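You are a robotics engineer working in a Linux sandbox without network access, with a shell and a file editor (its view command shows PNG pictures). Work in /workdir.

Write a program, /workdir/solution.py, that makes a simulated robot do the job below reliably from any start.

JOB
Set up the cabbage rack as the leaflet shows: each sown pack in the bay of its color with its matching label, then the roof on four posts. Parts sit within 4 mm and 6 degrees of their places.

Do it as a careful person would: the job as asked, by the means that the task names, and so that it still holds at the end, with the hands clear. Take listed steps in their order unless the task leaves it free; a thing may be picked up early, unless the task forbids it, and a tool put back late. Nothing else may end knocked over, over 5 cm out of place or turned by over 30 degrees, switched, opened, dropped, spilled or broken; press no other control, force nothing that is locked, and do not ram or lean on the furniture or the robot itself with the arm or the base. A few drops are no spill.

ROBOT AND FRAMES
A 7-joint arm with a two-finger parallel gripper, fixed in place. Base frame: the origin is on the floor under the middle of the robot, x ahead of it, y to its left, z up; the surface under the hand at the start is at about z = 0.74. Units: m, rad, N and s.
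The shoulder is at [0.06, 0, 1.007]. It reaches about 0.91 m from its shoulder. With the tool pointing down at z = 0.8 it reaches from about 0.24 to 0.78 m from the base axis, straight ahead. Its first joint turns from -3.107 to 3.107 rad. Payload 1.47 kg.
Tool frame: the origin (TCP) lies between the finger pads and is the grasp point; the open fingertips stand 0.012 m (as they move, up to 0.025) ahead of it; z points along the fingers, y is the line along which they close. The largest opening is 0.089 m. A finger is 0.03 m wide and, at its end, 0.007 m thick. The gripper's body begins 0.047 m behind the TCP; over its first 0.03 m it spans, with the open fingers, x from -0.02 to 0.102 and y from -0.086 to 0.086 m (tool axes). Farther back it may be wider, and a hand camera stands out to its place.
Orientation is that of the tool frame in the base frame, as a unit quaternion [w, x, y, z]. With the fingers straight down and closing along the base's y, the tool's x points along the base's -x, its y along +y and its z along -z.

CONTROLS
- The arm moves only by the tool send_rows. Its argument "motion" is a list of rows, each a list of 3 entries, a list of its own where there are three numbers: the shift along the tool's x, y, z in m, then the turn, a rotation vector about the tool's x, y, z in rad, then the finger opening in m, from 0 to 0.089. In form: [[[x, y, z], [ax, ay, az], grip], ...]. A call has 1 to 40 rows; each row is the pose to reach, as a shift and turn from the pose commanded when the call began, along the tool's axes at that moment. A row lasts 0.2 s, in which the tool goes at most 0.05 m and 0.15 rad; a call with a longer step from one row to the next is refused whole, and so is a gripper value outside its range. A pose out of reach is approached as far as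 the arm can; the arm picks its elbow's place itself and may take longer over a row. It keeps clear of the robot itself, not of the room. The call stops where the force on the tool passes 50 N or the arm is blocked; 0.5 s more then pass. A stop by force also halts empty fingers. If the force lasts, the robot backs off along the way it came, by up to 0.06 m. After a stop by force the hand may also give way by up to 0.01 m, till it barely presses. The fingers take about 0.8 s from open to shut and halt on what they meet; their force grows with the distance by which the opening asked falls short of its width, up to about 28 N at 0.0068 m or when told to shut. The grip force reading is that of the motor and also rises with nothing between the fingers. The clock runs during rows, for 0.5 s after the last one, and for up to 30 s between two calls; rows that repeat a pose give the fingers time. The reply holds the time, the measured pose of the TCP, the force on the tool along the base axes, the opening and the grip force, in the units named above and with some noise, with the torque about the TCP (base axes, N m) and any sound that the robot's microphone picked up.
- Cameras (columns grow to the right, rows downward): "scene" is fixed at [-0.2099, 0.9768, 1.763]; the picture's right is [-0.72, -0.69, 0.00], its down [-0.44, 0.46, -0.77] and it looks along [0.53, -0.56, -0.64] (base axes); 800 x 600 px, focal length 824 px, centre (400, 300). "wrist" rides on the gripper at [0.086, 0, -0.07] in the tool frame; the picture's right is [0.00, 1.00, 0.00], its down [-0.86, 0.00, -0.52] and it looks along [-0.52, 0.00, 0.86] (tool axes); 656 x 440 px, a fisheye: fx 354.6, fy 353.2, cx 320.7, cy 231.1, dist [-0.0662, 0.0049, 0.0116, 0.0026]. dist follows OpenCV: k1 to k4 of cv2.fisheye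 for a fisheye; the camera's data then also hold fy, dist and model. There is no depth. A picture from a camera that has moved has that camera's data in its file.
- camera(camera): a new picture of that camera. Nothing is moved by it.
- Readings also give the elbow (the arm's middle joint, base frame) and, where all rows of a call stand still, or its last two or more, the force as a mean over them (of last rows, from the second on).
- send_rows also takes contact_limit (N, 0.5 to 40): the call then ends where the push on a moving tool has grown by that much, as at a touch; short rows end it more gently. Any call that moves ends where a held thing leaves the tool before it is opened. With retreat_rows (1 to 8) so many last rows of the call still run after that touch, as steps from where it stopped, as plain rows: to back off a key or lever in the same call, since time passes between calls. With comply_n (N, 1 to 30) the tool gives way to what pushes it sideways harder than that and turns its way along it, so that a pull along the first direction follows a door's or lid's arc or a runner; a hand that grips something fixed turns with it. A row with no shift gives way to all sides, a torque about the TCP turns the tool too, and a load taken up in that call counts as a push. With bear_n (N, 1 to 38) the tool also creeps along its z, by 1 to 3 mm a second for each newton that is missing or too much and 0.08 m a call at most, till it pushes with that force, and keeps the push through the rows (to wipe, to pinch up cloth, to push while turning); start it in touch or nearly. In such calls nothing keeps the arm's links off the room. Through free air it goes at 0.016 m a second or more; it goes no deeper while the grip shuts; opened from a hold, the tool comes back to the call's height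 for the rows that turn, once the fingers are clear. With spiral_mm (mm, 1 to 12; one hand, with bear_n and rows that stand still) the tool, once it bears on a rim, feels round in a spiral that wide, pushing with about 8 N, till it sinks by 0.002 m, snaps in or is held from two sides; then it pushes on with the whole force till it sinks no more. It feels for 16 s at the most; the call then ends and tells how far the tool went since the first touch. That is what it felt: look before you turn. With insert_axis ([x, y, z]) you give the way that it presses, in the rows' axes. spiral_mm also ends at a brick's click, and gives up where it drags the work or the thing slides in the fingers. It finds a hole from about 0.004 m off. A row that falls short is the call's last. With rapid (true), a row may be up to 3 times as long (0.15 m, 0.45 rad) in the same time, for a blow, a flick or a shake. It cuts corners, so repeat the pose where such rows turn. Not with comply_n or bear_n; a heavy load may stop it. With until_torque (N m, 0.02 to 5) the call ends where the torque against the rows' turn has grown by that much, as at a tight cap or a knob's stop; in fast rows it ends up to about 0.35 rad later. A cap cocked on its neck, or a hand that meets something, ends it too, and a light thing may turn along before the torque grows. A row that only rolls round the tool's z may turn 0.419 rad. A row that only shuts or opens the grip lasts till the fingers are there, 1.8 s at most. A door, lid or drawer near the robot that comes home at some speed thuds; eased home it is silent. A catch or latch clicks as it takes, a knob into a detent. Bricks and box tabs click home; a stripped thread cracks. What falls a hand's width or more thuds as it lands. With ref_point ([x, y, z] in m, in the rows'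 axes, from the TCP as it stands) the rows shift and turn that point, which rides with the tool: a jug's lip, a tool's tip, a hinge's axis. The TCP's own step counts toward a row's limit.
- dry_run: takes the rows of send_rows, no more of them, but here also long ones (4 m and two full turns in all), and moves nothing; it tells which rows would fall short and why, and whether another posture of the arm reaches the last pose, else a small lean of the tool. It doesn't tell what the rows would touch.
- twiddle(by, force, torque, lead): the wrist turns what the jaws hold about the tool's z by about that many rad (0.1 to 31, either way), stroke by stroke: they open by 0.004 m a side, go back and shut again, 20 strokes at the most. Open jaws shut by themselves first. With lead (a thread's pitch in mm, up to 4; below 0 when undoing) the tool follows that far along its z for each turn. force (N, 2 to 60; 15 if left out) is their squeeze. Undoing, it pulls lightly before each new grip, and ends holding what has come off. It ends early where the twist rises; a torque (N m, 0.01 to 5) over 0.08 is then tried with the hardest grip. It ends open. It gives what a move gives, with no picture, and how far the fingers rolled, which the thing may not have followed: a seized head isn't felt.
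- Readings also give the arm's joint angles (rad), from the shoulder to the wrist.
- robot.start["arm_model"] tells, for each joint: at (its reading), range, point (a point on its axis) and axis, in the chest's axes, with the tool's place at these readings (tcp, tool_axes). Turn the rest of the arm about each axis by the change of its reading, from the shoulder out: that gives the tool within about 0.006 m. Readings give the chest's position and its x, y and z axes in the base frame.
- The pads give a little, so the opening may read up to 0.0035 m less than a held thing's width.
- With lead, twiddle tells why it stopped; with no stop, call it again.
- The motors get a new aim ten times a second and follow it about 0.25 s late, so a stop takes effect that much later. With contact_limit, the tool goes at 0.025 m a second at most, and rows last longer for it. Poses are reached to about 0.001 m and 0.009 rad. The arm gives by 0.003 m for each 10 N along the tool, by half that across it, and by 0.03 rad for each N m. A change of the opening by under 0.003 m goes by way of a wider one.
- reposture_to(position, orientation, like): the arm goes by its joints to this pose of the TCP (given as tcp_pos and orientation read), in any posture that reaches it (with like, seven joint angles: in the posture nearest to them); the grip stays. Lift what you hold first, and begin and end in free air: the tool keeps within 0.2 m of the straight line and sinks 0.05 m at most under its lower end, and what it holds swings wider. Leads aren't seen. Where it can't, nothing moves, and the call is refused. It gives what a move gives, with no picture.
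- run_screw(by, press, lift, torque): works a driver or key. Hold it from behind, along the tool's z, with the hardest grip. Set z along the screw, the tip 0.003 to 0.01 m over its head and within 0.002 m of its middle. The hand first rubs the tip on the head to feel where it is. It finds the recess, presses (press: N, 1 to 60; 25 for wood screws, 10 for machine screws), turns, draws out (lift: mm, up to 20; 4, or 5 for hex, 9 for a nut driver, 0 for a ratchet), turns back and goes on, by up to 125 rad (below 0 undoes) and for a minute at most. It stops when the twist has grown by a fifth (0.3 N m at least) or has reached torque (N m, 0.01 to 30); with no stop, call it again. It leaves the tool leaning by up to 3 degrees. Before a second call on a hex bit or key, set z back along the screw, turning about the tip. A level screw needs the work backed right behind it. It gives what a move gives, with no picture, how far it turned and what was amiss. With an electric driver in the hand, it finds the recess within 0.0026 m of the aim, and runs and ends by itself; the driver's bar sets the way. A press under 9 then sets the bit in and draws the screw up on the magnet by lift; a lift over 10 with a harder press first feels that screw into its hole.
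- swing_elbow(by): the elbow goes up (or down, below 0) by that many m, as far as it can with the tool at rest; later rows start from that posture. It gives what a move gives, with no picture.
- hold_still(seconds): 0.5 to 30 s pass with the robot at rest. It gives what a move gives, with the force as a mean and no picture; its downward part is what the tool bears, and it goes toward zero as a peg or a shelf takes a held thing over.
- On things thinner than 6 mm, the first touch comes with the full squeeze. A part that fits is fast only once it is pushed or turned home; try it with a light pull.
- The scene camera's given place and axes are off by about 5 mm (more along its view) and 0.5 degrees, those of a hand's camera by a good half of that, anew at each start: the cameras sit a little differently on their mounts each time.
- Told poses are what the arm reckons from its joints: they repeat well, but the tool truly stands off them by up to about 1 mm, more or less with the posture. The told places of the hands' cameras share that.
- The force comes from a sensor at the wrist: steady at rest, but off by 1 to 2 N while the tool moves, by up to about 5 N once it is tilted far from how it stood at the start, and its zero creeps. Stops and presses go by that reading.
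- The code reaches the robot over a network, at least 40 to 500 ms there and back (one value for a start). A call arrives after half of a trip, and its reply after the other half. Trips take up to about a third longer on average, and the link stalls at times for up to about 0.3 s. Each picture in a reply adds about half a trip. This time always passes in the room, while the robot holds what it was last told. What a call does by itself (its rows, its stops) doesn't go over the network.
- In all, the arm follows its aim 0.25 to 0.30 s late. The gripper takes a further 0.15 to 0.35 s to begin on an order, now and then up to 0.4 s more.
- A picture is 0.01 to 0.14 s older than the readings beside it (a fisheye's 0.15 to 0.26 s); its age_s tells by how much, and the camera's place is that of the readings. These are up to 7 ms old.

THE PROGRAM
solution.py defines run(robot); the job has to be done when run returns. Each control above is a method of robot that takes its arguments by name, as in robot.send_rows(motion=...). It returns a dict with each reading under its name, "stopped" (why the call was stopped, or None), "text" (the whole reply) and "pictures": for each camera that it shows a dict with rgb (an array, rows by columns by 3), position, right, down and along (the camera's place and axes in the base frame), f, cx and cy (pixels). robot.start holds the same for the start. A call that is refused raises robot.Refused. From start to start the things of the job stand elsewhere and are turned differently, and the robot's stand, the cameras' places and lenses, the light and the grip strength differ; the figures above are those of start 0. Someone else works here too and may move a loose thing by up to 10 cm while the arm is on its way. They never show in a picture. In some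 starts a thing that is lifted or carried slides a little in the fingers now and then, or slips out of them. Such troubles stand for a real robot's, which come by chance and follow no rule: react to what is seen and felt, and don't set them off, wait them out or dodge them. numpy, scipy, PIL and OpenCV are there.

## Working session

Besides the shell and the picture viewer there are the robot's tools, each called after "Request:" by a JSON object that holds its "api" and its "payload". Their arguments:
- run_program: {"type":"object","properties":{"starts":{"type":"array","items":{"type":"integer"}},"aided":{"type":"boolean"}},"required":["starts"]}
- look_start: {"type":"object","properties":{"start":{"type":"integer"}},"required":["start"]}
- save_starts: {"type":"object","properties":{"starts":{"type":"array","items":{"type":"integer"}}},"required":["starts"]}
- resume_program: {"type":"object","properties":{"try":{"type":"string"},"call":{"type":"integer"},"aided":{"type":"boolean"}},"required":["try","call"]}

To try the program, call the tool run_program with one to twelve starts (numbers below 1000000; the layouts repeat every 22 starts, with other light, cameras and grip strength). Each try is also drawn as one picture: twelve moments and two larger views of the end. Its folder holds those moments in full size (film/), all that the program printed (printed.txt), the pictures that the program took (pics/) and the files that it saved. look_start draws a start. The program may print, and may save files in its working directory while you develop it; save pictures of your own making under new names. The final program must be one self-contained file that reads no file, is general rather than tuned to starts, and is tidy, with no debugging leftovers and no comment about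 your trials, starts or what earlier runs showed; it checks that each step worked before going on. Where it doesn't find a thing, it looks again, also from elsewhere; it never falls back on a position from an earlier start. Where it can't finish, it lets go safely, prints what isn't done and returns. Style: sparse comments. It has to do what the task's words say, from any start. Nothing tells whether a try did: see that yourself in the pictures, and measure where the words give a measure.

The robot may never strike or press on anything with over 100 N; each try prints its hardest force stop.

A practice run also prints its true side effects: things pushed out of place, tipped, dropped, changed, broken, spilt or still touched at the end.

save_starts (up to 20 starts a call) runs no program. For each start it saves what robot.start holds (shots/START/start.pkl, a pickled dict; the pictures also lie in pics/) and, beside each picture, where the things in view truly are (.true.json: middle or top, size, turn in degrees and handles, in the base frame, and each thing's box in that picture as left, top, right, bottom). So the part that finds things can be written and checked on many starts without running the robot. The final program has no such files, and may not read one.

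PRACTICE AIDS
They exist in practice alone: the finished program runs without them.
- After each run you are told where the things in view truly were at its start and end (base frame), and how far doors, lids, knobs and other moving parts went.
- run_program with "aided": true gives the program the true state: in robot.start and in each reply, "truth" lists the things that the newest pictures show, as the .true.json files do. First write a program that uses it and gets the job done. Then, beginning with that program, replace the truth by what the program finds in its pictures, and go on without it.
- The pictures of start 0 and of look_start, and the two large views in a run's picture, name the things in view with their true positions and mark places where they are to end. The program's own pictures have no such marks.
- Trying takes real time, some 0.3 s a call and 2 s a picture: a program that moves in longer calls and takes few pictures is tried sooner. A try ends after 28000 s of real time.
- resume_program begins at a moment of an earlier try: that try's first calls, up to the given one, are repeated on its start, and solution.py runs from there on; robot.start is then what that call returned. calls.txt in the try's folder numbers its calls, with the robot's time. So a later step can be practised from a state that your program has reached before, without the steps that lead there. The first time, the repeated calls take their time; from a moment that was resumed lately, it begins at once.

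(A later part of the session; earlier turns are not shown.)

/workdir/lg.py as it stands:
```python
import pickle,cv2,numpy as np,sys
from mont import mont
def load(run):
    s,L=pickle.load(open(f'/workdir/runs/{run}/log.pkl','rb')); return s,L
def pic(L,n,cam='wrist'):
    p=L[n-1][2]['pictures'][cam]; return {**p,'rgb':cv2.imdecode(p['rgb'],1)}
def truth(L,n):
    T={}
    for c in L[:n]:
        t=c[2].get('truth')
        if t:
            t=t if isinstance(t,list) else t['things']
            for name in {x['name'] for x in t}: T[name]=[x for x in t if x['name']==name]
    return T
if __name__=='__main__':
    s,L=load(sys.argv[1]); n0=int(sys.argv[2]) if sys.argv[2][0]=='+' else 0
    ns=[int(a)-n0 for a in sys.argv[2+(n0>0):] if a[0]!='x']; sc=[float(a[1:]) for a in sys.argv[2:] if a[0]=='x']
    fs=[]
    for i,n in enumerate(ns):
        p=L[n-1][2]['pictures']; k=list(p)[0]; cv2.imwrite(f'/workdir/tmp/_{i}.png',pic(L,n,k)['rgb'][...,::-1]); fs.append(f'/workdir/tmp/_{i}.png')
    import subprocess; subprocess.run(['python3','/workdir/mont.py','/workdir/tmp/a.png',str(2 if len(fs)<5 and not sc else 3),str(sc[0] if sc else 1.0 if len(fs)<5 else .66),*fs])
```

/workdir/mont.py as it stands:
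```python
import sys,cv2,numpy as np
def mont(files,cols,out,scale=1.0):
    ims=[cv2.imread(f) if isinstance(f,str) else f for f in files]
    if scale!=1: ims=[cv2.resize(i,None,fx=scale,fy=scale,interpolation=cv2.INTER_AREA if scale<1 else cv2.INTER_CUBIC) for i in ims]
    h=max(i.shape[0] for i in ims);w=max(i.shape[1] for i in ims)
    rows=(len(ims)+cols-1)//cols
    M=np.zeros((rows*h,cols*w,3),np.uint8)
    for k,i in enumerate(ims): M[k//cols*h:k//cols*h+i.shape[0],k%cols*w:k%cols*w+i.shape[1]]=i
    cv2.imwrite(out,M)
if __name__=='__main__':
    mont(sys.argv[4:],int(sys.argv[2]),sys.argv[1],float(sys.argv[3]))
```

Request:
{"api": "run_program", "payload": {"starts": [1,2,3,10,17], "aided": true}}

```text
start 1: the program ran to its end; ended at 65 s after 19 calls; force stops 0; side effects: none; picture: runs/011_start1/film.png
truly, at the start (base frame, m): rack base middle [0.615, 0.179, 0.76], turned -85.0 degrees; green cell pack middle [0.636, 0.527, 0.769], turned 107.0 degrees; green stake label middle [0.45, -0.135, 0.796], turned -57.0 degrees; red cell pack middle [0.493, 0.448, 0.769], turned -134.0 degrees; red stake label middle [0.397, -0.055, 0.796], turned -57.0 degrees; yellow cell pack middle [0.67, 0.635, 0.769], turned -91.0 degrees; yellow stake label middle [0.467, -0.162, 0.796], turned -57.0 degrees; blue cell pack middle [0.632, 0.442, 0.769], turned -89.0 degrees; blue stake label middle [0.412, -0.083, 0.796], turned -57.0 degrees; purple cell pack middle [0.425, 0.623, 0.769], turned 22.0 degrees; purple stake label middle [0.43, -0.11, 0.796], turned -57.0 degrees; roof post middle [0.624, -0.078, 0.849], turned -73.0 degrees; roof post middle [0.638, -0.124, 0.849], turned -73.0 degrees; roof post middle [0.652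, -0.17, 0.849], turned -73.0 degrees; roof post middle [0.666, -0.216, 0.849], turned -73.0 degrees; rack roof middle [0.407, 0.18, 0.757], turned -94.0 degrees
truly, at the end (base frame, m): rack base middle [0.615, 0.179, 0.76], turned -85.0 degrees; green cell pack middle [0.636, 0.527, 0.769], turned 107.0 degrees; green stake label middle [0.45, -0.135, 0.796], turned -57.0 degrees; red cell pack middle [0.493, 0.448, 0.769], turned -134.0 degrees; red stake label middle [0.397, -0.055, 0.796], turned -57.0 degrees; yellow cell pack middle [0.67, 0.635, 0.769], turned -91.0 degrees; yellow stake label middle [0.467, -0.162, 0.796], turned -57.0 degrees; blue cell pack middle [0.632, 0.442, 0.769], turned -89.0 degrees; blue stake label middle [0.412, -0.083, 0.796], turned -57.0 degrees; purple cell pack middle [0.425, 0.623, 0.769], turned 22.0 degrees; purple stake label middle [0.43, -0.11, 0.796], turned -57.0 degrees; roof post middle [0.624, -0.078, 0.849], turned -73.0 degrees; roof post middle [0.638, -0.124, 0.849], turned -73.0 degrees; roof post middle [0.652, -0.17, 0.849], turned -73.0 degrees; roof post middle [0.666, -0.216, 0.849], turned -73.0 degrees; rack roof middle [0.407, 0.18, 0.757], turned -94.0 degrees
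ot))
    ~~~~^^^^^^^^^^^^^
  File "solution.py", line 1285, in run
    job.complete()
    ~~~~~~~~~~~~^^
  File "solution.py", line 1279, in complete
    step(*what)
    ~~~~^^^^^^^
  File "solution.py", line 864, in get_to_know
    views = self.survey(list(SIZES))
  File "solution.py", line 840, in survey
    raise Setback('not found: ' + ', '.join(missing))
<run_path>.Setback: not found: yellow

start 2: the program ran to its end; ended at 68 s after 19 calls; force stops 0; side effects: none; picture: runs/011_start2/film.png
truly, at the start (base frame, m): rack base middle [0.638, 0.131, 0.76], turned -94.0 degrees; green cell pack middle [0.805, 0.398, 0.769], turned 13.0 degrees; green stake label middle [0.422, -0.201, 0.796], turned -83.0 degrees; red cell pack middle [0.568, 0.493, 0.769], turned 18.0 degrees; red stake label middle [0.41, -0.105, 0.796], turned -83.0 degrees; yellow cell pack middle [0.702, 0.536, 0.769], turned -102.0 degrees; yellow stake label middle [0.426, -0.232, 0.796], turned -83.0 degrees; blue cell pack middle [0.629, 0.363, 0.769], turned -91.0 degrees; blue stake label middle [0.411, -0.138, 0.796], turned -83.0 degrees; purple cell pack middle [0.409, 0.531, 0.769], turned 21.0 degrees; purple stake label middle [0.416, -0.169, 0.796], turned -83.0 degrees; roof post middle [0.582, -0.141, 0.849], turned -59.0 degrees; roof post middle [0.607, -0.182, 0.849], turned -59.0 degrees; roof post middle [0.632, -0.223, 0.849], turned -59.0 degrees; roof post middle [0.656, -0.264, 0.849], turned -59.0 degrees; rack roof middle [0.403, 0.152, 0.757], turned -88.0 degrees
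truly, at the end (base frame, m): rack base middle [0.638, 0.131, 0.76], turned -94.0 degrees; green cell pack middle [0.805, 0.398, 0.769], turned 13.0 degrees; green stake label middle [0.422, -0.201, 0.796], turned -83.0 degrees; red cell pack middle [0.568, 0.493, 0.769], turned 18.0 degrees; red stake label middle [0.41, -0.105, 0.796], turned -83.0 degrees; yellow cell pack middle [0.702, 0.536, 0.769], turned -102.0 degrees; yellow stake label middle [0.426, -0.232, 0.796], turned -83.0 degrees; blue cell pack middle [0.629, 0.363, 0.769], turned -91.0 degrees; blue stake label middle [0.411, -0.138, 0.796], turned -83.0 degrees; purple cell pack middle [0.409, 0.531, 0.769], turned 21.0 degrees; purple stake label middle [0.416, -0.169, 0.796], turned -83.0 degrees; roof post middle [0.582, -0.141, 0.849], turned -59.0 degrees; roof post middle [0.607, -0.182, 0.849], turned -59.0 degrees; roof post middle [0.632, -0.223, 0.849], turned -59.0 degrees; roof post middle [0.656, -0.264, 0.849], turned -59.0 degrees; rack roof middle [0.403, 0.152, 0.757], turned -88.0 degrees
ot))
    ~~~~^^^^^^^^^^^^^
  File "solution.py", line 1285, in run
    job.complete()
    ~~~~~~~~~~~~^^
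  File "solution.py", line 1279, in complete
    step(*what)
    ~~~~^^^^^^^
  File "solution.py", line 864, in get_to_know
    views = self.survey(list(SIZES))
  File "solution.py", line 840, in survey
    raise Setback('not found: ' + ', '.join(missing))
<run_path>.Setback: not found: yellow

start 3: the program ran to its end; ended at 69 s after 19 calls; force stops 0; side effects: none; picture: runs/011_start3/film.png
truly, at the start (base frame, m): rack base middle [0.615, 0.122, 0.76], turned -88.0 degrees; green cell pack middle [0.53, 0.532, 0.769], turned -179.0 degrees; green stake label middle [0.486, -0.203, 0.796], turned -94.0 degrees; red cell pack middle [0.411, 0.412, 0.769], turned -87.0 degrees; red stake label middle [0.493, -0.107, 0.796], turned -94.0 degrees; yellow cell pack middle [0.724, 0.578, 0.769], turned 81.0 degrees; yellow stake label middle [0.484, -0.235, 0.796], turned -94.0 degrees; blue cell pack middle [0.63, 0.351, 0.769], turned -93.0 degrees; blue stake label middle [0.488, -0.139, 0.796], turned -94.0 degrees; purple cell pack middle [0.442, 0.561, 0.769], turned 179.0 degrees; purple stake label middle [0.486, -0.171, 0.796], turned -94.0 degrees; roof post middle [0.605, -0.131, 0.849], turned -99.0 degrees; roof post middle [0.598, -0.179, 0.849], turned -99.0 degrees; roof post middle [0.59, -0.226, 0.849], turned -99.0 degrees; roof post middle [0.583, -0.274, 0.849], turned -99.0 degrees; rack roof middle [0.416, 0.169, 0.757], turned -93.0 degrees
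truly, at the end (base frame, m): rack base middle [0.615, 0.122, 0.76], turned -88.0 degrees; green cell pack middle [0.53, 0.532, 0.769], turned -179.0 degrees; green stake label middle [0.486, -0.203, 0.796], turned -94.0 degrees; red cell pack middle [0.411, 0.412, 0.769], turned -87.0 degrees; red stake label middle [0.493, -0.107, 0.796], turned -94.0 degrees; yellow cell pack middle [0.724, 0.578, 0.769], turned 81.0 degrees; yellow stake label middle [0.484, -0.235, 0.796], turned -94.0 degrees; blue cell pack middle [0.63, 0.351, 0.769], turned -93.0 degrees; blue stake label middle [0.488, -0.139, 0.796], turned -94.0 degrees; purple cell pack middle [0.442, 0.561, 0.769], turned 179.0 degrees; purple stake label middle [0.486, -0.171, 0.796], turned -94.0 degrees; roof post middle [0.605, -0.131, 0.849], turned -99.0 degrees; roof post middle [0.598, -0.179, 0.849], turned -99.0 degrees; roof post middle [0.59, -0.226, 0.849], turned -99.0 degrees; roof post middle [0.583, -0.274, 0.849], turned -99.0 degrees; rack roof middle [0.416, 0.169, 0.757], turned -93.0 degrees
ot))
    ~~~~^^^^^^^^^^^^^
  File "solution.py", line 1285, in run
    job.complete()
    ~~~~~~~~~~~~^^
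  File "solution.py", line 1279, in complete
    step(*what)
    ~~~~^^^^^^^
  File "solution.py", line 864, in get_to_know
    views = self.survey(list(SIZES))
  File "solution.py", line 840, in survey
    raise Setback('not found: ' + ', '.join(missing))
<run_path>.Setback: not found: yellow

start 10: the program ran to its end; ended at 394 s after 208 calls; force stops 0; side effects: cr post is still touched; picture: runs/011_start10/film.png
truly, at the start (base frame, m): rack base middle [0.398, 0.467, 0.76], turned -59.0 degrees; green cell pack middle [0.217, 0.773, 0.769], turned 77.0 degrees; green stake label middle [0.52, 0.121, 0.796], turned -12.0 degrees; red cell pack middle [0.069, 0.52, 0.769], turned -42.0 degrees; red stake label middle [0.426, 0.141, 0.796], turned -12.0 degrees; yellow cell pack middle [-0.049, 0.753, 0.769], turned 96.0 degrees; yellow stake label middle [0.552, 0.114, 0.796], turned -12.0 degrees; blue cell pack middle [0.187, 0.61, 0.769], turned -47.0 degrees; blue stake label middle [0.457, 0.132, 0.796], turned -12.0 degrees; purple cell pack middle [0.013, 0.59, 0.769], turned -68.0 degrees; purple stake label middle [0.488, 0.125, 0.796], turned -12.0 degrees; roof post middle [0.602, 0.298, 0.849], turned -44.0 degrees; roof post middle [0.636, 0.264, 0.849], turned -44.0 degrees; roof post middle [0.671, 0.23, 0.849], turned -44.0 degrees; roof post middle [0.705, 0.197, 0.849], turned -44.0 degrees; rack roof middle [0.257, 0.303, 0.757], turned -47.0 degrees
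truly, at the end (base frame, m): rack base middle [0.398, 0.467, 0.76], turned -59.0 degrees; green cell pack middle [0.336, 0.567, 0.78], turned -59.0 degrees; green stake label middle [0.371, 0.595, 0.823], turned -59.0 degrees; red cell pack middle [0.367, 0.516, 0.779], turned -59.0 degrees; red stake label middle [0.403, 0.538, 0.822], turned -58.0 degrees; yellow cell pack middle [0.397, 0.469, 0.779], turned -58.0 degrees; yellow stake label middle [0.434, 0.492, 0.822], turned -59.0 degrees; blue cell pack middle [0.429, 0.416, 0.779], turned -59.0 degrees; blue stake label middle [0.466, 0.439, 0.822], turned -59.0 degrees; purple cell pack middle [0.458, 0.366, 0.779], turned -59.0 degrees; purple stake label middle [0.496, 0.388, 0.822], turned -59.0 degrees; roof post middle [0.353, 0.608, 0.91], turned 21.0 degrees; roof post middle [0.636, 0.264, 0.849], turned -44.0 degrees; roof post middle [0.671, 0.23, 0.849], turned -44.0 degrees; roof post middle [0.705, 0.197, 0.849], turned -44.0 degrees; rack roof middle [0.257, 0.303, 0.757], turned -47.0 degrees
hand_for(Pose(hole.p + (depth + 0.012) * UP - 0.022 * outward, upright)))
    ~~~~~~~~~~~^^^^^^^^^^^^^^^^^^^^^^^^^^^^^^^^^^^^^^^^^^^^^^^^^^^^^^^^^^^^^^^^^^^^^^^^^^^^^^^
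  File "solution.py", line 752, in travel
    arm.move(*best[1])
    ~~~~~~~~^^^^^^^^^^
  File "solution.py", line 644, in move
    raise Setback('the arm was stopped on its way')
<run_path>.Setback: the arm was stopped on its way

start 17: the program ran to its end; ended at 70 s after 19 calls; force stops 0; side effects: none; picture: runs/011_start17/film.png
truly, at the start (base frame, m): rack base middle [0.662, 0.159, 0.76], turned -92.0 degrees; green cell pack middle [0.694, 0.498, 0.769], turned -88.0 degrees; green stake label middle [0.579, -0.163, 0.796], turned -90.0 degrees; red cell pack middle [0.433, 0.384, 0.769], turned -87.0 degrees; red stake label middle [0.58, -0.067, 0.796], turned -90.0 degrees; yellow cell pack middle [0.596, 0.609, 0.769], turned -109.0 degrees; yellow stake label middle [0.579, -0.195, 0.796], turned -90.0 degrees; blue cell pack middle [0.722, 0.417, 0.769], turned -110.0 degrees; blue stake label middle [0.577, -0.099, 0.796], turned -90.0 degrees; purple cell pack middle [0.457, 0.503, 0.769], turned -137.0 degrees; purple stake label middle [0.577, -0.131, 0.796], turned -90.0 degrees; roof post middle [0.671, -0.107, 0.849], turned -74.0 degrees; roof post middle [0.684, -0.153, 0.849], turned -74.0 degrees; roof post middle [0.698, -0.199, 0.849], turned -74.0 degrees; roof post middle [0.711, -0.245, 0.849], turned -74.0 degrees; rack roof middle [0.461, 0.165, 0.757], turned -92.0 degrees
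truly, at the end (base frame, m): rack base middle [0.662, 0.159, 0.76], turned -92.0 degrees; green cell pack middle [0.694, 0.498, 0.769], turned -88.0 degrees; green stake label middle [0.579, -0.163, 0.796], turned -90.0 degrees; red stake label middle [0.58, -0.067, 0.796], turned -90.0 degrees; yellow stake label middle [0.579, -0.195, 0.796], turned -90.0 degrees; blue cell pack middle [0.722, 0.417, 0.769], turned -110.0 degrees; blue stake label middle [0.577, -0.099, 0.796], turned -90.0 degrees; purple stake label middle [0.577, -0.131, 0.796], turned -90.0 degrees; roof post middle [0.671, -0.107, 0.849], turned -74.0 degrees; roof post middle [0.684, -0.153, 0.849], turned -74.0 degrees; roof post middle [0.698, -0.199, 0.849], turned -74.0 degrees; roof post middle [0.711, -0.245, 0.849], turned -74.0 degrees
ot))
    ~~~~^^^^^^^^^^^^^
  File "solution.py", line 1285, in run
    job.complete()
    ~~~~~~~~~~~~^^
  File "solution.py", line 1279, in complete
    step(*what)
    ~~~~^^^^^^^
  File "solution.py", line 864, in get_to_know
    views = self.survey(list(SIZES))
  File "solution.py", line 840, in survey
    raise Setback('not found: ' + ', '.join(missing))
<run_path>.Setback: not found: yellow
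```

```bash
cd /workdir; for d in runs/01[1-5]_start*; do echo == $d; grep -v '^ \|^Traceback\|^$' $d/notes.txt | tail -n 9 | cut -c1-240; done
```

```text
== runs/011_start1
9 25s survey 20 {'rack': 1.26, 'roof': 1.19, 'post block': 1.16, 'label block': 1.09, 'green': 1.21, 'red': 1.27, 'yellow': 0.0, 'blue': 1.26, 'purple': 1.28}
11 30s survey -20 {'rack': 1.26, 'roof': 1.21, 'post block': 1.2, 'label block': 1.09, 'green': 1.21, 'red': 1.27, 'yellow': 0.0, 'blue': 1.26, 'purple': 1.28}
13 36s survey 60 {'rack': 1.26, 'roof': 1.21, 'post block': 1.2, 'label block': 1.09, 'green': 1.21, 'red': 1.27, 'yellow': 0.0, 'blue': 1.26, 'purple': 1.28}
15 44s survey -55 {'rack': 1.26, 'roof': 1.21, 'post block': 1.2, 'label block': 1.09, 'green': 1.21, 'red': 1.27, 'yellow': 0.0, 'blue': 1.26, 'purple': 1.28}
17 54s survey 90 {'rack': 1.26, 'roof': 1.21, 'post block': 1.2, 'label block': 1.09, 'green': 1.21, 'red': 1.27, 'yellow': 0.0, 'blue': 1.26, 'purple': 1.28}
19 65s survey -85 {'rack': 1.26, 'roof': 1.21, 'post block': 1.2, 'label block': 1.09, 'green': 1.21, 'red': 1.27, 'yellow': 0.0, 'blue': 1.26, 'purple': 1.28}
19 65s CRASH
<run_path>.Setback: not found: yellow
19 65s cpu 18.1
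== runs/011_start10
207 389s    tight way -0.000794 [np.float64(0.011888088658452034), np.float64(-0.0012418712414801122)] [0.354 0.606 0.963]
208 394s    stop None [0.355 0.608 0.977] [0.354 0.606 0.963] [-2 -0.2 16.9] [-1.36 -0.737 2.14 1.37 0.723 1.11 -0.372] 16
gripper_force: 28.0
joint angles: [-1.358, -0.737, 2.142, 1.368, 0.723, 1.112, -0.372]
elbow: [0.0569, 0.2219, 1.205]
joints allow a turn about the
208 394s CRASH
<run_path>.Setback: the arm was stopped on its way
208 394s cpu 15.6
== runs/011_start17
9 27s survey 20 {'rack': 1.27, 'roof': 1.23, 'post block': 1.11, 'label block': 1.1, 'green': 1.07, 'red': 1.19, 'yellow': 0.0, 'blue': 1.16, 'purple': 1.27}
11 33s survey -20 {'rack': 1.27, 'roof': 1.23, 'post block': 1.14, 'label block': 1.12, 'green': 1.07, 'red': 1.19, 'yellow': 0.0, 'blue': 1.16, 'purple': 1.27}
13 40s survey 60 {'rack': 1.27, 'roof': 1.23, 'post block': 1.14, 'label block': 1.12, 'green': 1.07, 'red': 1.19, 'yellow': 0.0, 'blue': 1.16, 'purple': 1.27}
15 49s survey -55 {'rack': 1.27, 'roof': 1.23, 'post block': 1.14, 'label block': 1.12, 'green': 1.07, 'red': 1.19, 'yellow': 0.0, 'blue': 1.16, 'purple': 1.27}
17 59s survey 90 {'rack': 1.27, 'roof': 1.23, 'post block': 1.14, 'label block': 1.12, 'green': 1.07, 'red': 1.19, 'yellow': 0.0, 'blue': 1.16, 'purple': 1.27}
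19 70s survey -85 {'rack': 1.27, 'roof': 1.23, 'post block': 1.14, 'label block': 1.12, 'green': 1.07, 'red': 1.19, 'yellow': 0.0, 'blue': 1.16, 'purple': 1.27}
19 70s CRASH
<run_path>.Setback: not found: yellow
19 70s cpu 17.7
== runs/011_start2
9 27s survey 20 {'rack': 1.3, 'roof': 1.23, 'post block': 1.2, 'label block': 1.13, 'green': 1.05, 'red': 1.23, 'yellow': 0.0, 'blue': 1.24, 'purple': 1.28}
11 32s survey -20 {'rack': 1.3, 'roof': 1.23, 'post block': 1.23, 'label block': 1.13, 'green': 1.05, 'red': 1.23, 'yellow': 0.0, 'blue': 1.24, 'purple': 1.28}
13 38s survey 60 {'rack': 1.3, 'roof': 1.23, 'post block': 1.23, 'label block': 1.13, 'green': 1.05, 'red': 1.23, 'yellow': 0.0, 'blue': 1.24, 'purple': 1.28}
15 47s survey -55 {'rack': 1.3, 'roof': 1.23, 'post block': 1.23, 'label block': 1.13, 'green': 1.05, 'red': 1.23, 'yellow': 0.0, 'blue': 1.24, 'purple': 1.28}
17 57s survey 90 {'rack': 1.3, 'roof': 1.23, 'post block': 1.23, 'label block': 1.13, 'green': 1.05, 'red': 1.23, 'yellow': 0.0, 'blue': 1.24, 'purple': 1.28}
19 67s survey -85 {'rack': 1.3, 'roof': 1.23, 'post block': 1.23, 'label block': 1.13, 'green': 1.05, 'red': 1.23, 'yellow': 0.0, 'blue': 1.24, 'purple': 1.28}
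19 67s CRASH
<run_path>.Setback: not found: yellow
19 67s cpu 17.4
== runs/011_start3
9 27s survey 20 {'rack': 1.29, 'roof': 1.26, 'post block': 1.23, 'label block': 1.26, 'green': 1.26, 'red': 1.21, 'yellow': 0.0, 'blue': 1.25, 'purple': 1.27}
11 32s survey -20 {'rack': 1.29, 'roof': 1.26, 'post block': 1.23, 'label block': 1.26, 'green': 1.26, 'red': 1.21, 'yellow': 0.0, 'blue': 1.25, 'purple': 1.27}
13 39s survey 60 {'rack': 1.29, 'roof': 1.26, 'post block': 1.23, 'label block': 1.26, 'green': 1.26, 'red': 1.22, 'yellow': 0.0, 'blue': 1.25, 'purple': 1.27}
15 48s survey -55 {'rack': 1.29, 'roof': 1.26, 'post block': 1.23, 'label block': 1.26, 'green': 1.26, 'red': 1.22, 'yellow': 0.0, 'blue': 1.25, 'purple': 1.27}
17 58s survey 90 {'rack': 1.29, 'roof': 1.26, 'post block': 1.23, 'label block': 1.26, 'green': 1.26, 'red': 1.22, 'yellow': 0.0, 'blue': 1.25, 'purple': 1.27}
19 69s survey -85 {'rack': 1.29, 'roof': 1.26, 'post block': 1.23, 'label block': 1.26, 'green': 1.26, 'red': 1.22, 'yellow': 0.0, 'blue': 1.25, 'purple': 1.27}
19 69s CRASH
<run_path>.Setback: not found: yellow
19 69s cpu 18
```

```bash
cd /workdir && python3 lg.py 011_start1 5 9 13; cp tmp/a.png tmp/b.png; python3 - <<'E'
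from lg import *
s,L=load('011_start10')
last=None
for i,(n,kw,r) in enumerate(L):
    if 'joint angles' in r:
        j=np.array(r['joint angles'])
        if last is None or abs(j[2]-last[2])>.15: print(i+1,j.round(2),np.round(r['tcp_pos'],2),r['elbow']); last=j
print(L[-1][2]['text'])
E
grep -v "measure\|refit\|survey" runs/011_start10/notes.txt | cut -c1-170 | head -90
```

```text
1 [ 1.   -0.3   0.    1.96  0.    1.48 -2.14] [0.27 0.33 1.1 ] [0.0401, -0.0299, 1.3028]
2 [ 0.54 -0.74  0.34  2.52  0.44  0.66 -0.33] [0.31 0.34 1.11] [-0.086, -0.0668, 1.257]
6 [ 0.14 -0.71  0.18  2.54  0.24  0.61 -0.18] [0.45 0.14 1.11] [-0.091, -0.012, 1.263]
8 [ 0.35 -0.03  0.56  1.89  0.03  0.86 -0.02] [0.4  0.45 1.08] [0.0839, 0.038, 1.3009]
12 [ 0.61  0.34  0.4   1.8  -0.15  1.03  0.52] [0.37 0.45 0.91] [0.166, 0.1, 1.2672]
14 [ 0.77  0.27  0.22  1.65 -0.06  1.24  2.04] [0.37 0.45 0.99] [0.1429, 0.0971, 1.276]
19 [ 0.99  0.38  0.61  1.99 -0.28  0.86  0.91] [0.07 0.52 0.85] [0.1151, 0.1399, 1.2639]
25 [ 0.68  0.56  0.44  1.57 -0.26  1.07  0.63] [0.37 0.52 0.89] [0.1971, 0.141, 1.2309]
68 [ 1.39  1.2   0.8   0.72 -0.64  1.23 -1.38] [-0.04  0.74  0.85] [0.0761, 0.288, 1.0791]
80 [ 0.83  0.81  0.97  1.62 -0.64  0.93 -1.31] [0.03 0.63 0.86] [0.1861, 0.2009, 1.1869]
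85 [ 1.08  0.94  0.82  1.39 -0.72  1.11 -1.25] [0.03 0.64 0.8 ] [0.149, 0.246, 1.15]
88 [ 0.62  0.46  0.39  1.7  -0.2   1.02  0.52] [0.4  0.47 0.89] [0.1899, 0.1168, 1.2482]
99 [ 1.09  1.14  0.66  0.83 -0.68  1.05 -1.32] [0.21 0.75 0.85] [0.1622, 0.267, 1.092]
119 [ 0.88  0.64  0.33  1.41 -0.22  1.12  0.69] [0.34 0.57 0.89] [0.184, 0.1761, 1.212]
127 [-0.83  0.13  0.54  2.41  1.03  1.04 -2.4 ] [0.47 0.04 0.86] [0.135, -0.0422, 1.2919]
130 [-1.59 -0.43  1.73  2.08  0.5   1.05  0.09] [0.52 0.12 0.91] [0.115, 0.129, 1.27]
133 [-1.77 -0.54  1.95  2.15  0.66  0.89 -0.01] [0.52 0.12 0.83] [0.1401, 0.1541, 1.2489]
144 [-0.95 -0.53  1.21  2.37  0.57  1.05  0.1 ] [0.43 0.14 0.91] [0.023, 0.1348, 1.269]
147 [-1.14 -0.44  1.51  2.47  0.62  0.8   0.1 ] [0.43 0.14 0.83] [0.0581, 0.1319, 1.2741]
149 [-0.98 -0.5   1.29  2.43  0.6   0.96  0.11] [0.43 0.14 0.88] [0.031, 0.1329, 1.2721]
150 [-1.47 -0.99  1.94  1.25  0.9   1.46  1.59] [0.4  0.54 0.91] [0.0828, 0.26, 1.1512]
158 [-1.72 -0.6   1.76  1.97  0.65  1.14 -0.02] [0.55 0.11 0.91] [0.1371, 0.1639, 1.2429]
161 [-1.85 -0.7   1.94  2.02  0.79  1.   -0.1 ] [0.55 0.11 0.83] [0.162, 0.181, 1.22]
172 [-1.17 -0.55  1.37  2.27  0.62  1.08  0.05] [0.46 0.13 0.91] [0.0519, 0.152, 1.263]
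175 [-1.36 -0.53  1.66  2.37  0.72  0.87  0.01] [0.46 0.13 0.83] [0.079, 0.159, 1.258]
177 [-1.21 -0.53  1.45  2.33  0.64  0.98  0.05] [0.46 0.13 0.88] [0.058, 0.1521, 1.2628]
178 [-1.47 -0.93  1.85  1.5   0.9   1.39  1.35] [0.47 0.44 0.91] [0.0851, 0.247, 1.171]
186 [-1.35 -0.53  1.5   2.19  0.61  1.08  0.04] [0.49 0.13 0.91] [0.0791, 0.1531, 1.2619]
189 [-1.55 -0.56  1.78  2.26  0.72  0.9  -0.03] [0.49 0.12 0.83] [0.1069, 0.1649, 1.2501]
191 [-1.42 -0.52  1.6   2.23  0.63  1.    0.02] [0.49 0.13 0.88] [0.089, 0.153, 1.26]
192 [-1.5  -0.88  1.83  1.6   0.88  1.34  1.24] [0.49 0.39 0.91] [0.0929, 0.2381, 1.1831]
208 [-1.36 -0.74  2.14  1.37  0.72  1.11 -0.37] [0.35 0.61 0.98] [0.0569, 0.2219, 1.205]
t: 394.2
tcp_pos: [0.3547, 0.6084, 0.9768]
orientation: [-0.074, 0.84, 0.526, 0.112]
ft_force: [-2.0, -0.2, 16.9]
mean force: [-1.7, 0.05, 15.86]
torque: [0.14, 0.21, 0.01]
finger_gap: 0.016
gripper_force: 28.0
joint angles: [-1.358, -0.737, 2.142, 1.368, 0.723, 1.112, -0.372]
elbow: [0.0569, 0.2219, 1.205]
joints allow a turn about the tool's z of: [3.491, -2.967]
chest position: [-0.0004, -0.0004, 1.0071]
chest axes: [[1.0, 0.0, 0.0002], [0.0, 1.0, 0.0003], [-0.0002, -0.0003, 1.0]]
0 0s STEP get_to_know
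17 40s calibrated [-0.527 0.307 3 -1.75 1.66 -5.75] 0.913 T[0.4 -0.0 0.0 y0.5 t0]
17 40s    colours (0, 1, 2, 3, 4) [1 1 1 1 1]
17 40s STEP do_pack red
23 50s    gripped red pack 0.0416 [0 0 0]
26 56s    held red 1 0.898 [1.13 0.154 0.619] [-0.0707 -0.591 0.164] T[0.9 -0.7 0.4 y-0.2 t0]
29 63s    stop stopped in row 9: the force on the tool changed by
29 63s    lowered [0.0266 0.171 0.707] [-0.1 0.1 0.6] 0.0416
32 66s    in bay red 0.931 [-0.374 -0.77 0.421] [-0.0701 -0.12 -0.137] T[1.0 -0.6 0.4 y0.3 t0]
32 66s STEP do_pack purple
35 71s    searched purple [-61.3 44.1 0]
40 78s    gripped purple pack 0.0416 [-0.3 0.3 0.1]
43 85s    held purple 0.939 0.963 [0.405 0.7 0.496] [0.126 0.643 -0.168] T[0.5 0.3 0.3 y0.5 t0]
46 92s    stop stopped in row 9: the force on the tool changed by
46 92s    lowered [0.677 0.566 0.797] [-0.6 -0.2 0.3] 0.0416
49 96s    in bay purple 0.862 [0.385 -0.213 0.883] [0.405 0.014 0.0362] T[1.6 -0.1 0.9 y0.1 t0]
49 96s STEP do_pack blue
55 107s    gripped blue pack 0.0416 [0 0.2 0]
58 112s    held blue 0.955 0.873 [1.01 0.38 0.532] [0.0402 0.154 0.185] T[1.5 -0.4 0.4 y-0.1 t0]
61 119s    stop stopped in row 9: the force on the tool changed by
61 119s    lowered [-0.233 0.255 0.533] [0.2 -0.4 -0.2] 0.0416
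64 122s    in bay blue 0.816 [-0.972 0.218 1.03] [0.0546 0.0513 -0.0873] T[1.1 0.1 1.0 y0.4 t0]
64 122s STEP do_pack yellow
66 127s    far grasp [-2.29 -2.96 61.3] [90 7.41 -9.46] 0.0735 0.00587
71 139s    gripped yellow pack 0.042 [0.1 -0.5 0]
73 140s    held yellow 0.883 0.893 [-1.75 0.393 0.367] [0.0573 0.107 -0.734] T[0.2 0.5 0.5 y-0.4 t0]
75 142s    held yellow 0.908 0.901 [0.401 0.0348 -0.186] [0.0457 -0.116 0.0572] T[-0.1 0.5 0.8 y0.5 t0]
78 147s    stop stopped in row 9: the force on the tool changed by
78 147s    lowered [0.461 0.859 0.476] [-0.6 0.5 0.1] 0.042
86 159s    gripped yellow pack 0.0416 [-0.3 -0.4 -0.1]
89 167s    held yellow 0.923 0.849 [0.291 2.32 0.811] [0.117 0.0905 -0.227] T[1.5 0.2 0.4 y0.4 t0]
92 174s    stop stopped in row 9: the force on the tool changed by
92 174s    lowered [0.379 0.876 0.41] [-0.1 0.3 0.3] 0.0416
95 178s    in bay yellow 0.92 [-0.0001 0.614 1.22] [0.298 -0.189 -0.0946] T[1.3 0.3 1.2 y0.4 t0]
95 178s STEP do_pack green
97 181s    far grasp [-3.77 -0.139 59.1] [90 0.348 -16] 0.0751 0.0052
102 193s    gripped green pack 0.0445 [-0.7 -0.3 0]
104 195s    held green 0.919 0.981 [-1.32 0.688 0.571] [0.128 0.0875 -0.0644] T[0.9 0.6 -0.1 y0.1 t0]
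106 197s    held green 0.906 0.978 [0.732 0.205 -0.15] [-0.185 -0.286 0.0134] T[1.3 0.8 1.0 y0.1 t0]
109 201s    stop stopped in row 8: the force on the tool changed by
109 201s    lowered [-0.136 0.0374 0.529] [0.3 -0.1 0.5] 0.0445
117 213s    gripped green pack 0.0416 [-0.3 -0.1 -0.1]
120 220s    held green 0.846 0.959 [0.318 1.52 0.376] [0.152 0.432 -0.158] T[0.6 -0.1 0.5 y-0.5 t0]
123 227s    stop stopped in row 10: the force on the tool changed b
123 227s    lowered [0.876 0.782 0.478] [-0.2 0 0.3] 0.0416
126 231s    in bay green 0.874 [0.366 0.552 0.763] [0.375 0.233 -0.0248] T[1.2 -0.0 0.8 y-0.5 t0]
126 231s STEP read_labels
128 236s    colours (3, 0, 4, 1, 2) [0.304 0.254 0.21 0.208 0.283]
128 236s STEP do_label green
134 249s    gripped green label 0.0021 [-0.3 -0.1 0.3]
135 251s    tight way -0.00236 [np.float64(0.009487535437931852), np.float64(0.015003137718125628)] [0.375 0.587 0.912]
137 257s    in bay green 0.958 [0.251 -0.0022 0.0032] [0.0237 0.291 -0.0793] T[0.5 -0.2 0.0 y-0.5 t0]
140 262s    stop stopped in row 7: the force on the tool changed by
140 262s    lowered [0.351 -0.0048 -0.116] [-0.1 0.1 0.4] 0.0021
142 266s STEP do_label red
148 278s    gripped red label 0.0021 [-0.1 -0.5 0.2]
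149 280s    tight way -0.0015 [np.float64(0.009145247101117741), np.float64(0.01499984972178936)] [0.405 0.538 0.911]
151 284s    searched rack None
151 284s    in bay red 0.957 [-1.7 -1.15 -0.425] [-0.434 0.855 -0.148] T[0.2 0.3 -0.4 y0.4 t0]
154 290s    stop stopped in row 7: the force on the tool changed by
154 290s    lowered [-0.207 0.243 0.689] [-0.1 -0.5 0.5] 0.0021
156 294s STEP do_label yellow
162 306s    gripped yellow label 0.0021 [0.1 -0.4 0]
165 312s    in bay yellow 0.97 [-2.02 -0.0166 0.0025] [0.0648 1.12 0.0691] T[0.6 0.9 -0.0 y0.4 t0]
168 318s    stop stopped in row 8: the force on the tool changed by
168 318s    lowered [0.721 -0.12 0.0556] [0 -0.5 0.6] 0.0021
170 321s STEP do_label blue
176 332s    gripped blue label 0.0021 [0.1 -0.1 0.1]
177 334s    tight way -0.00171 [np.float64(0.009318658212027564), np.float64(0.015000218373009987)] [0.466 0.44 0.912]
179 337s    in bay blue 0.969 [-1.23 -0.101 0.148] [-0.106 1.07 0.109] T[0.5 0.6 0.1 y0.4 t0]
182 343s    stop stopped in row 8: the force on the tool changed by
182 343s    lowered [-0.385 0.342 0.256] [-0.2 -0.3 0.5] 0.0021
184 347s STEP do_label purple
190 357s    gripped purple label 0.0021 [-0.1 -0.5 0.2]
193 363s    in bay purple 0.978 [0.0524 -0.492 0.551] [0.269 0.282 0.313] T[0.8 -0.6 0.5 y0.4 t0]
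196 368s    stop stopped in row 9: the force on the tool changed by
196 368s    lowered [0.0315 0.544 -0.744] [-0.8 0.7 0.4] 0.0021
198 372s STEP do_post 0
206 387s    gripped post 0.016 [-0.3 -0.5 0.5]
207 389s    tight way -0.000794 [np.float64(0.011888088658452034), np.float64(-0.0012418712414801122)] [0.354 0.606 0.963]
208 394s    stop None [0.355 0.608 0.977] [0.354 0.606 0.963] [-2 -0.2 16.9] [-1.36 -0.737 2.14 1.37 0.723 1.11 -0.372] 16
gripper_force: 28.0
joint angles: [-1.358, -0.737, 2.142, 1.368, 0.723, 1.112, -0.372]
elbow: [0.0569, 0.2219, 1.205]
joints allow a turn about the
208 394s CRASH
Traceback (most recent call last):
  File "solution.py", line 1334, in run
    _run(_Spy(robot))
    ~~~~^^^^^^^^^^^^^
```

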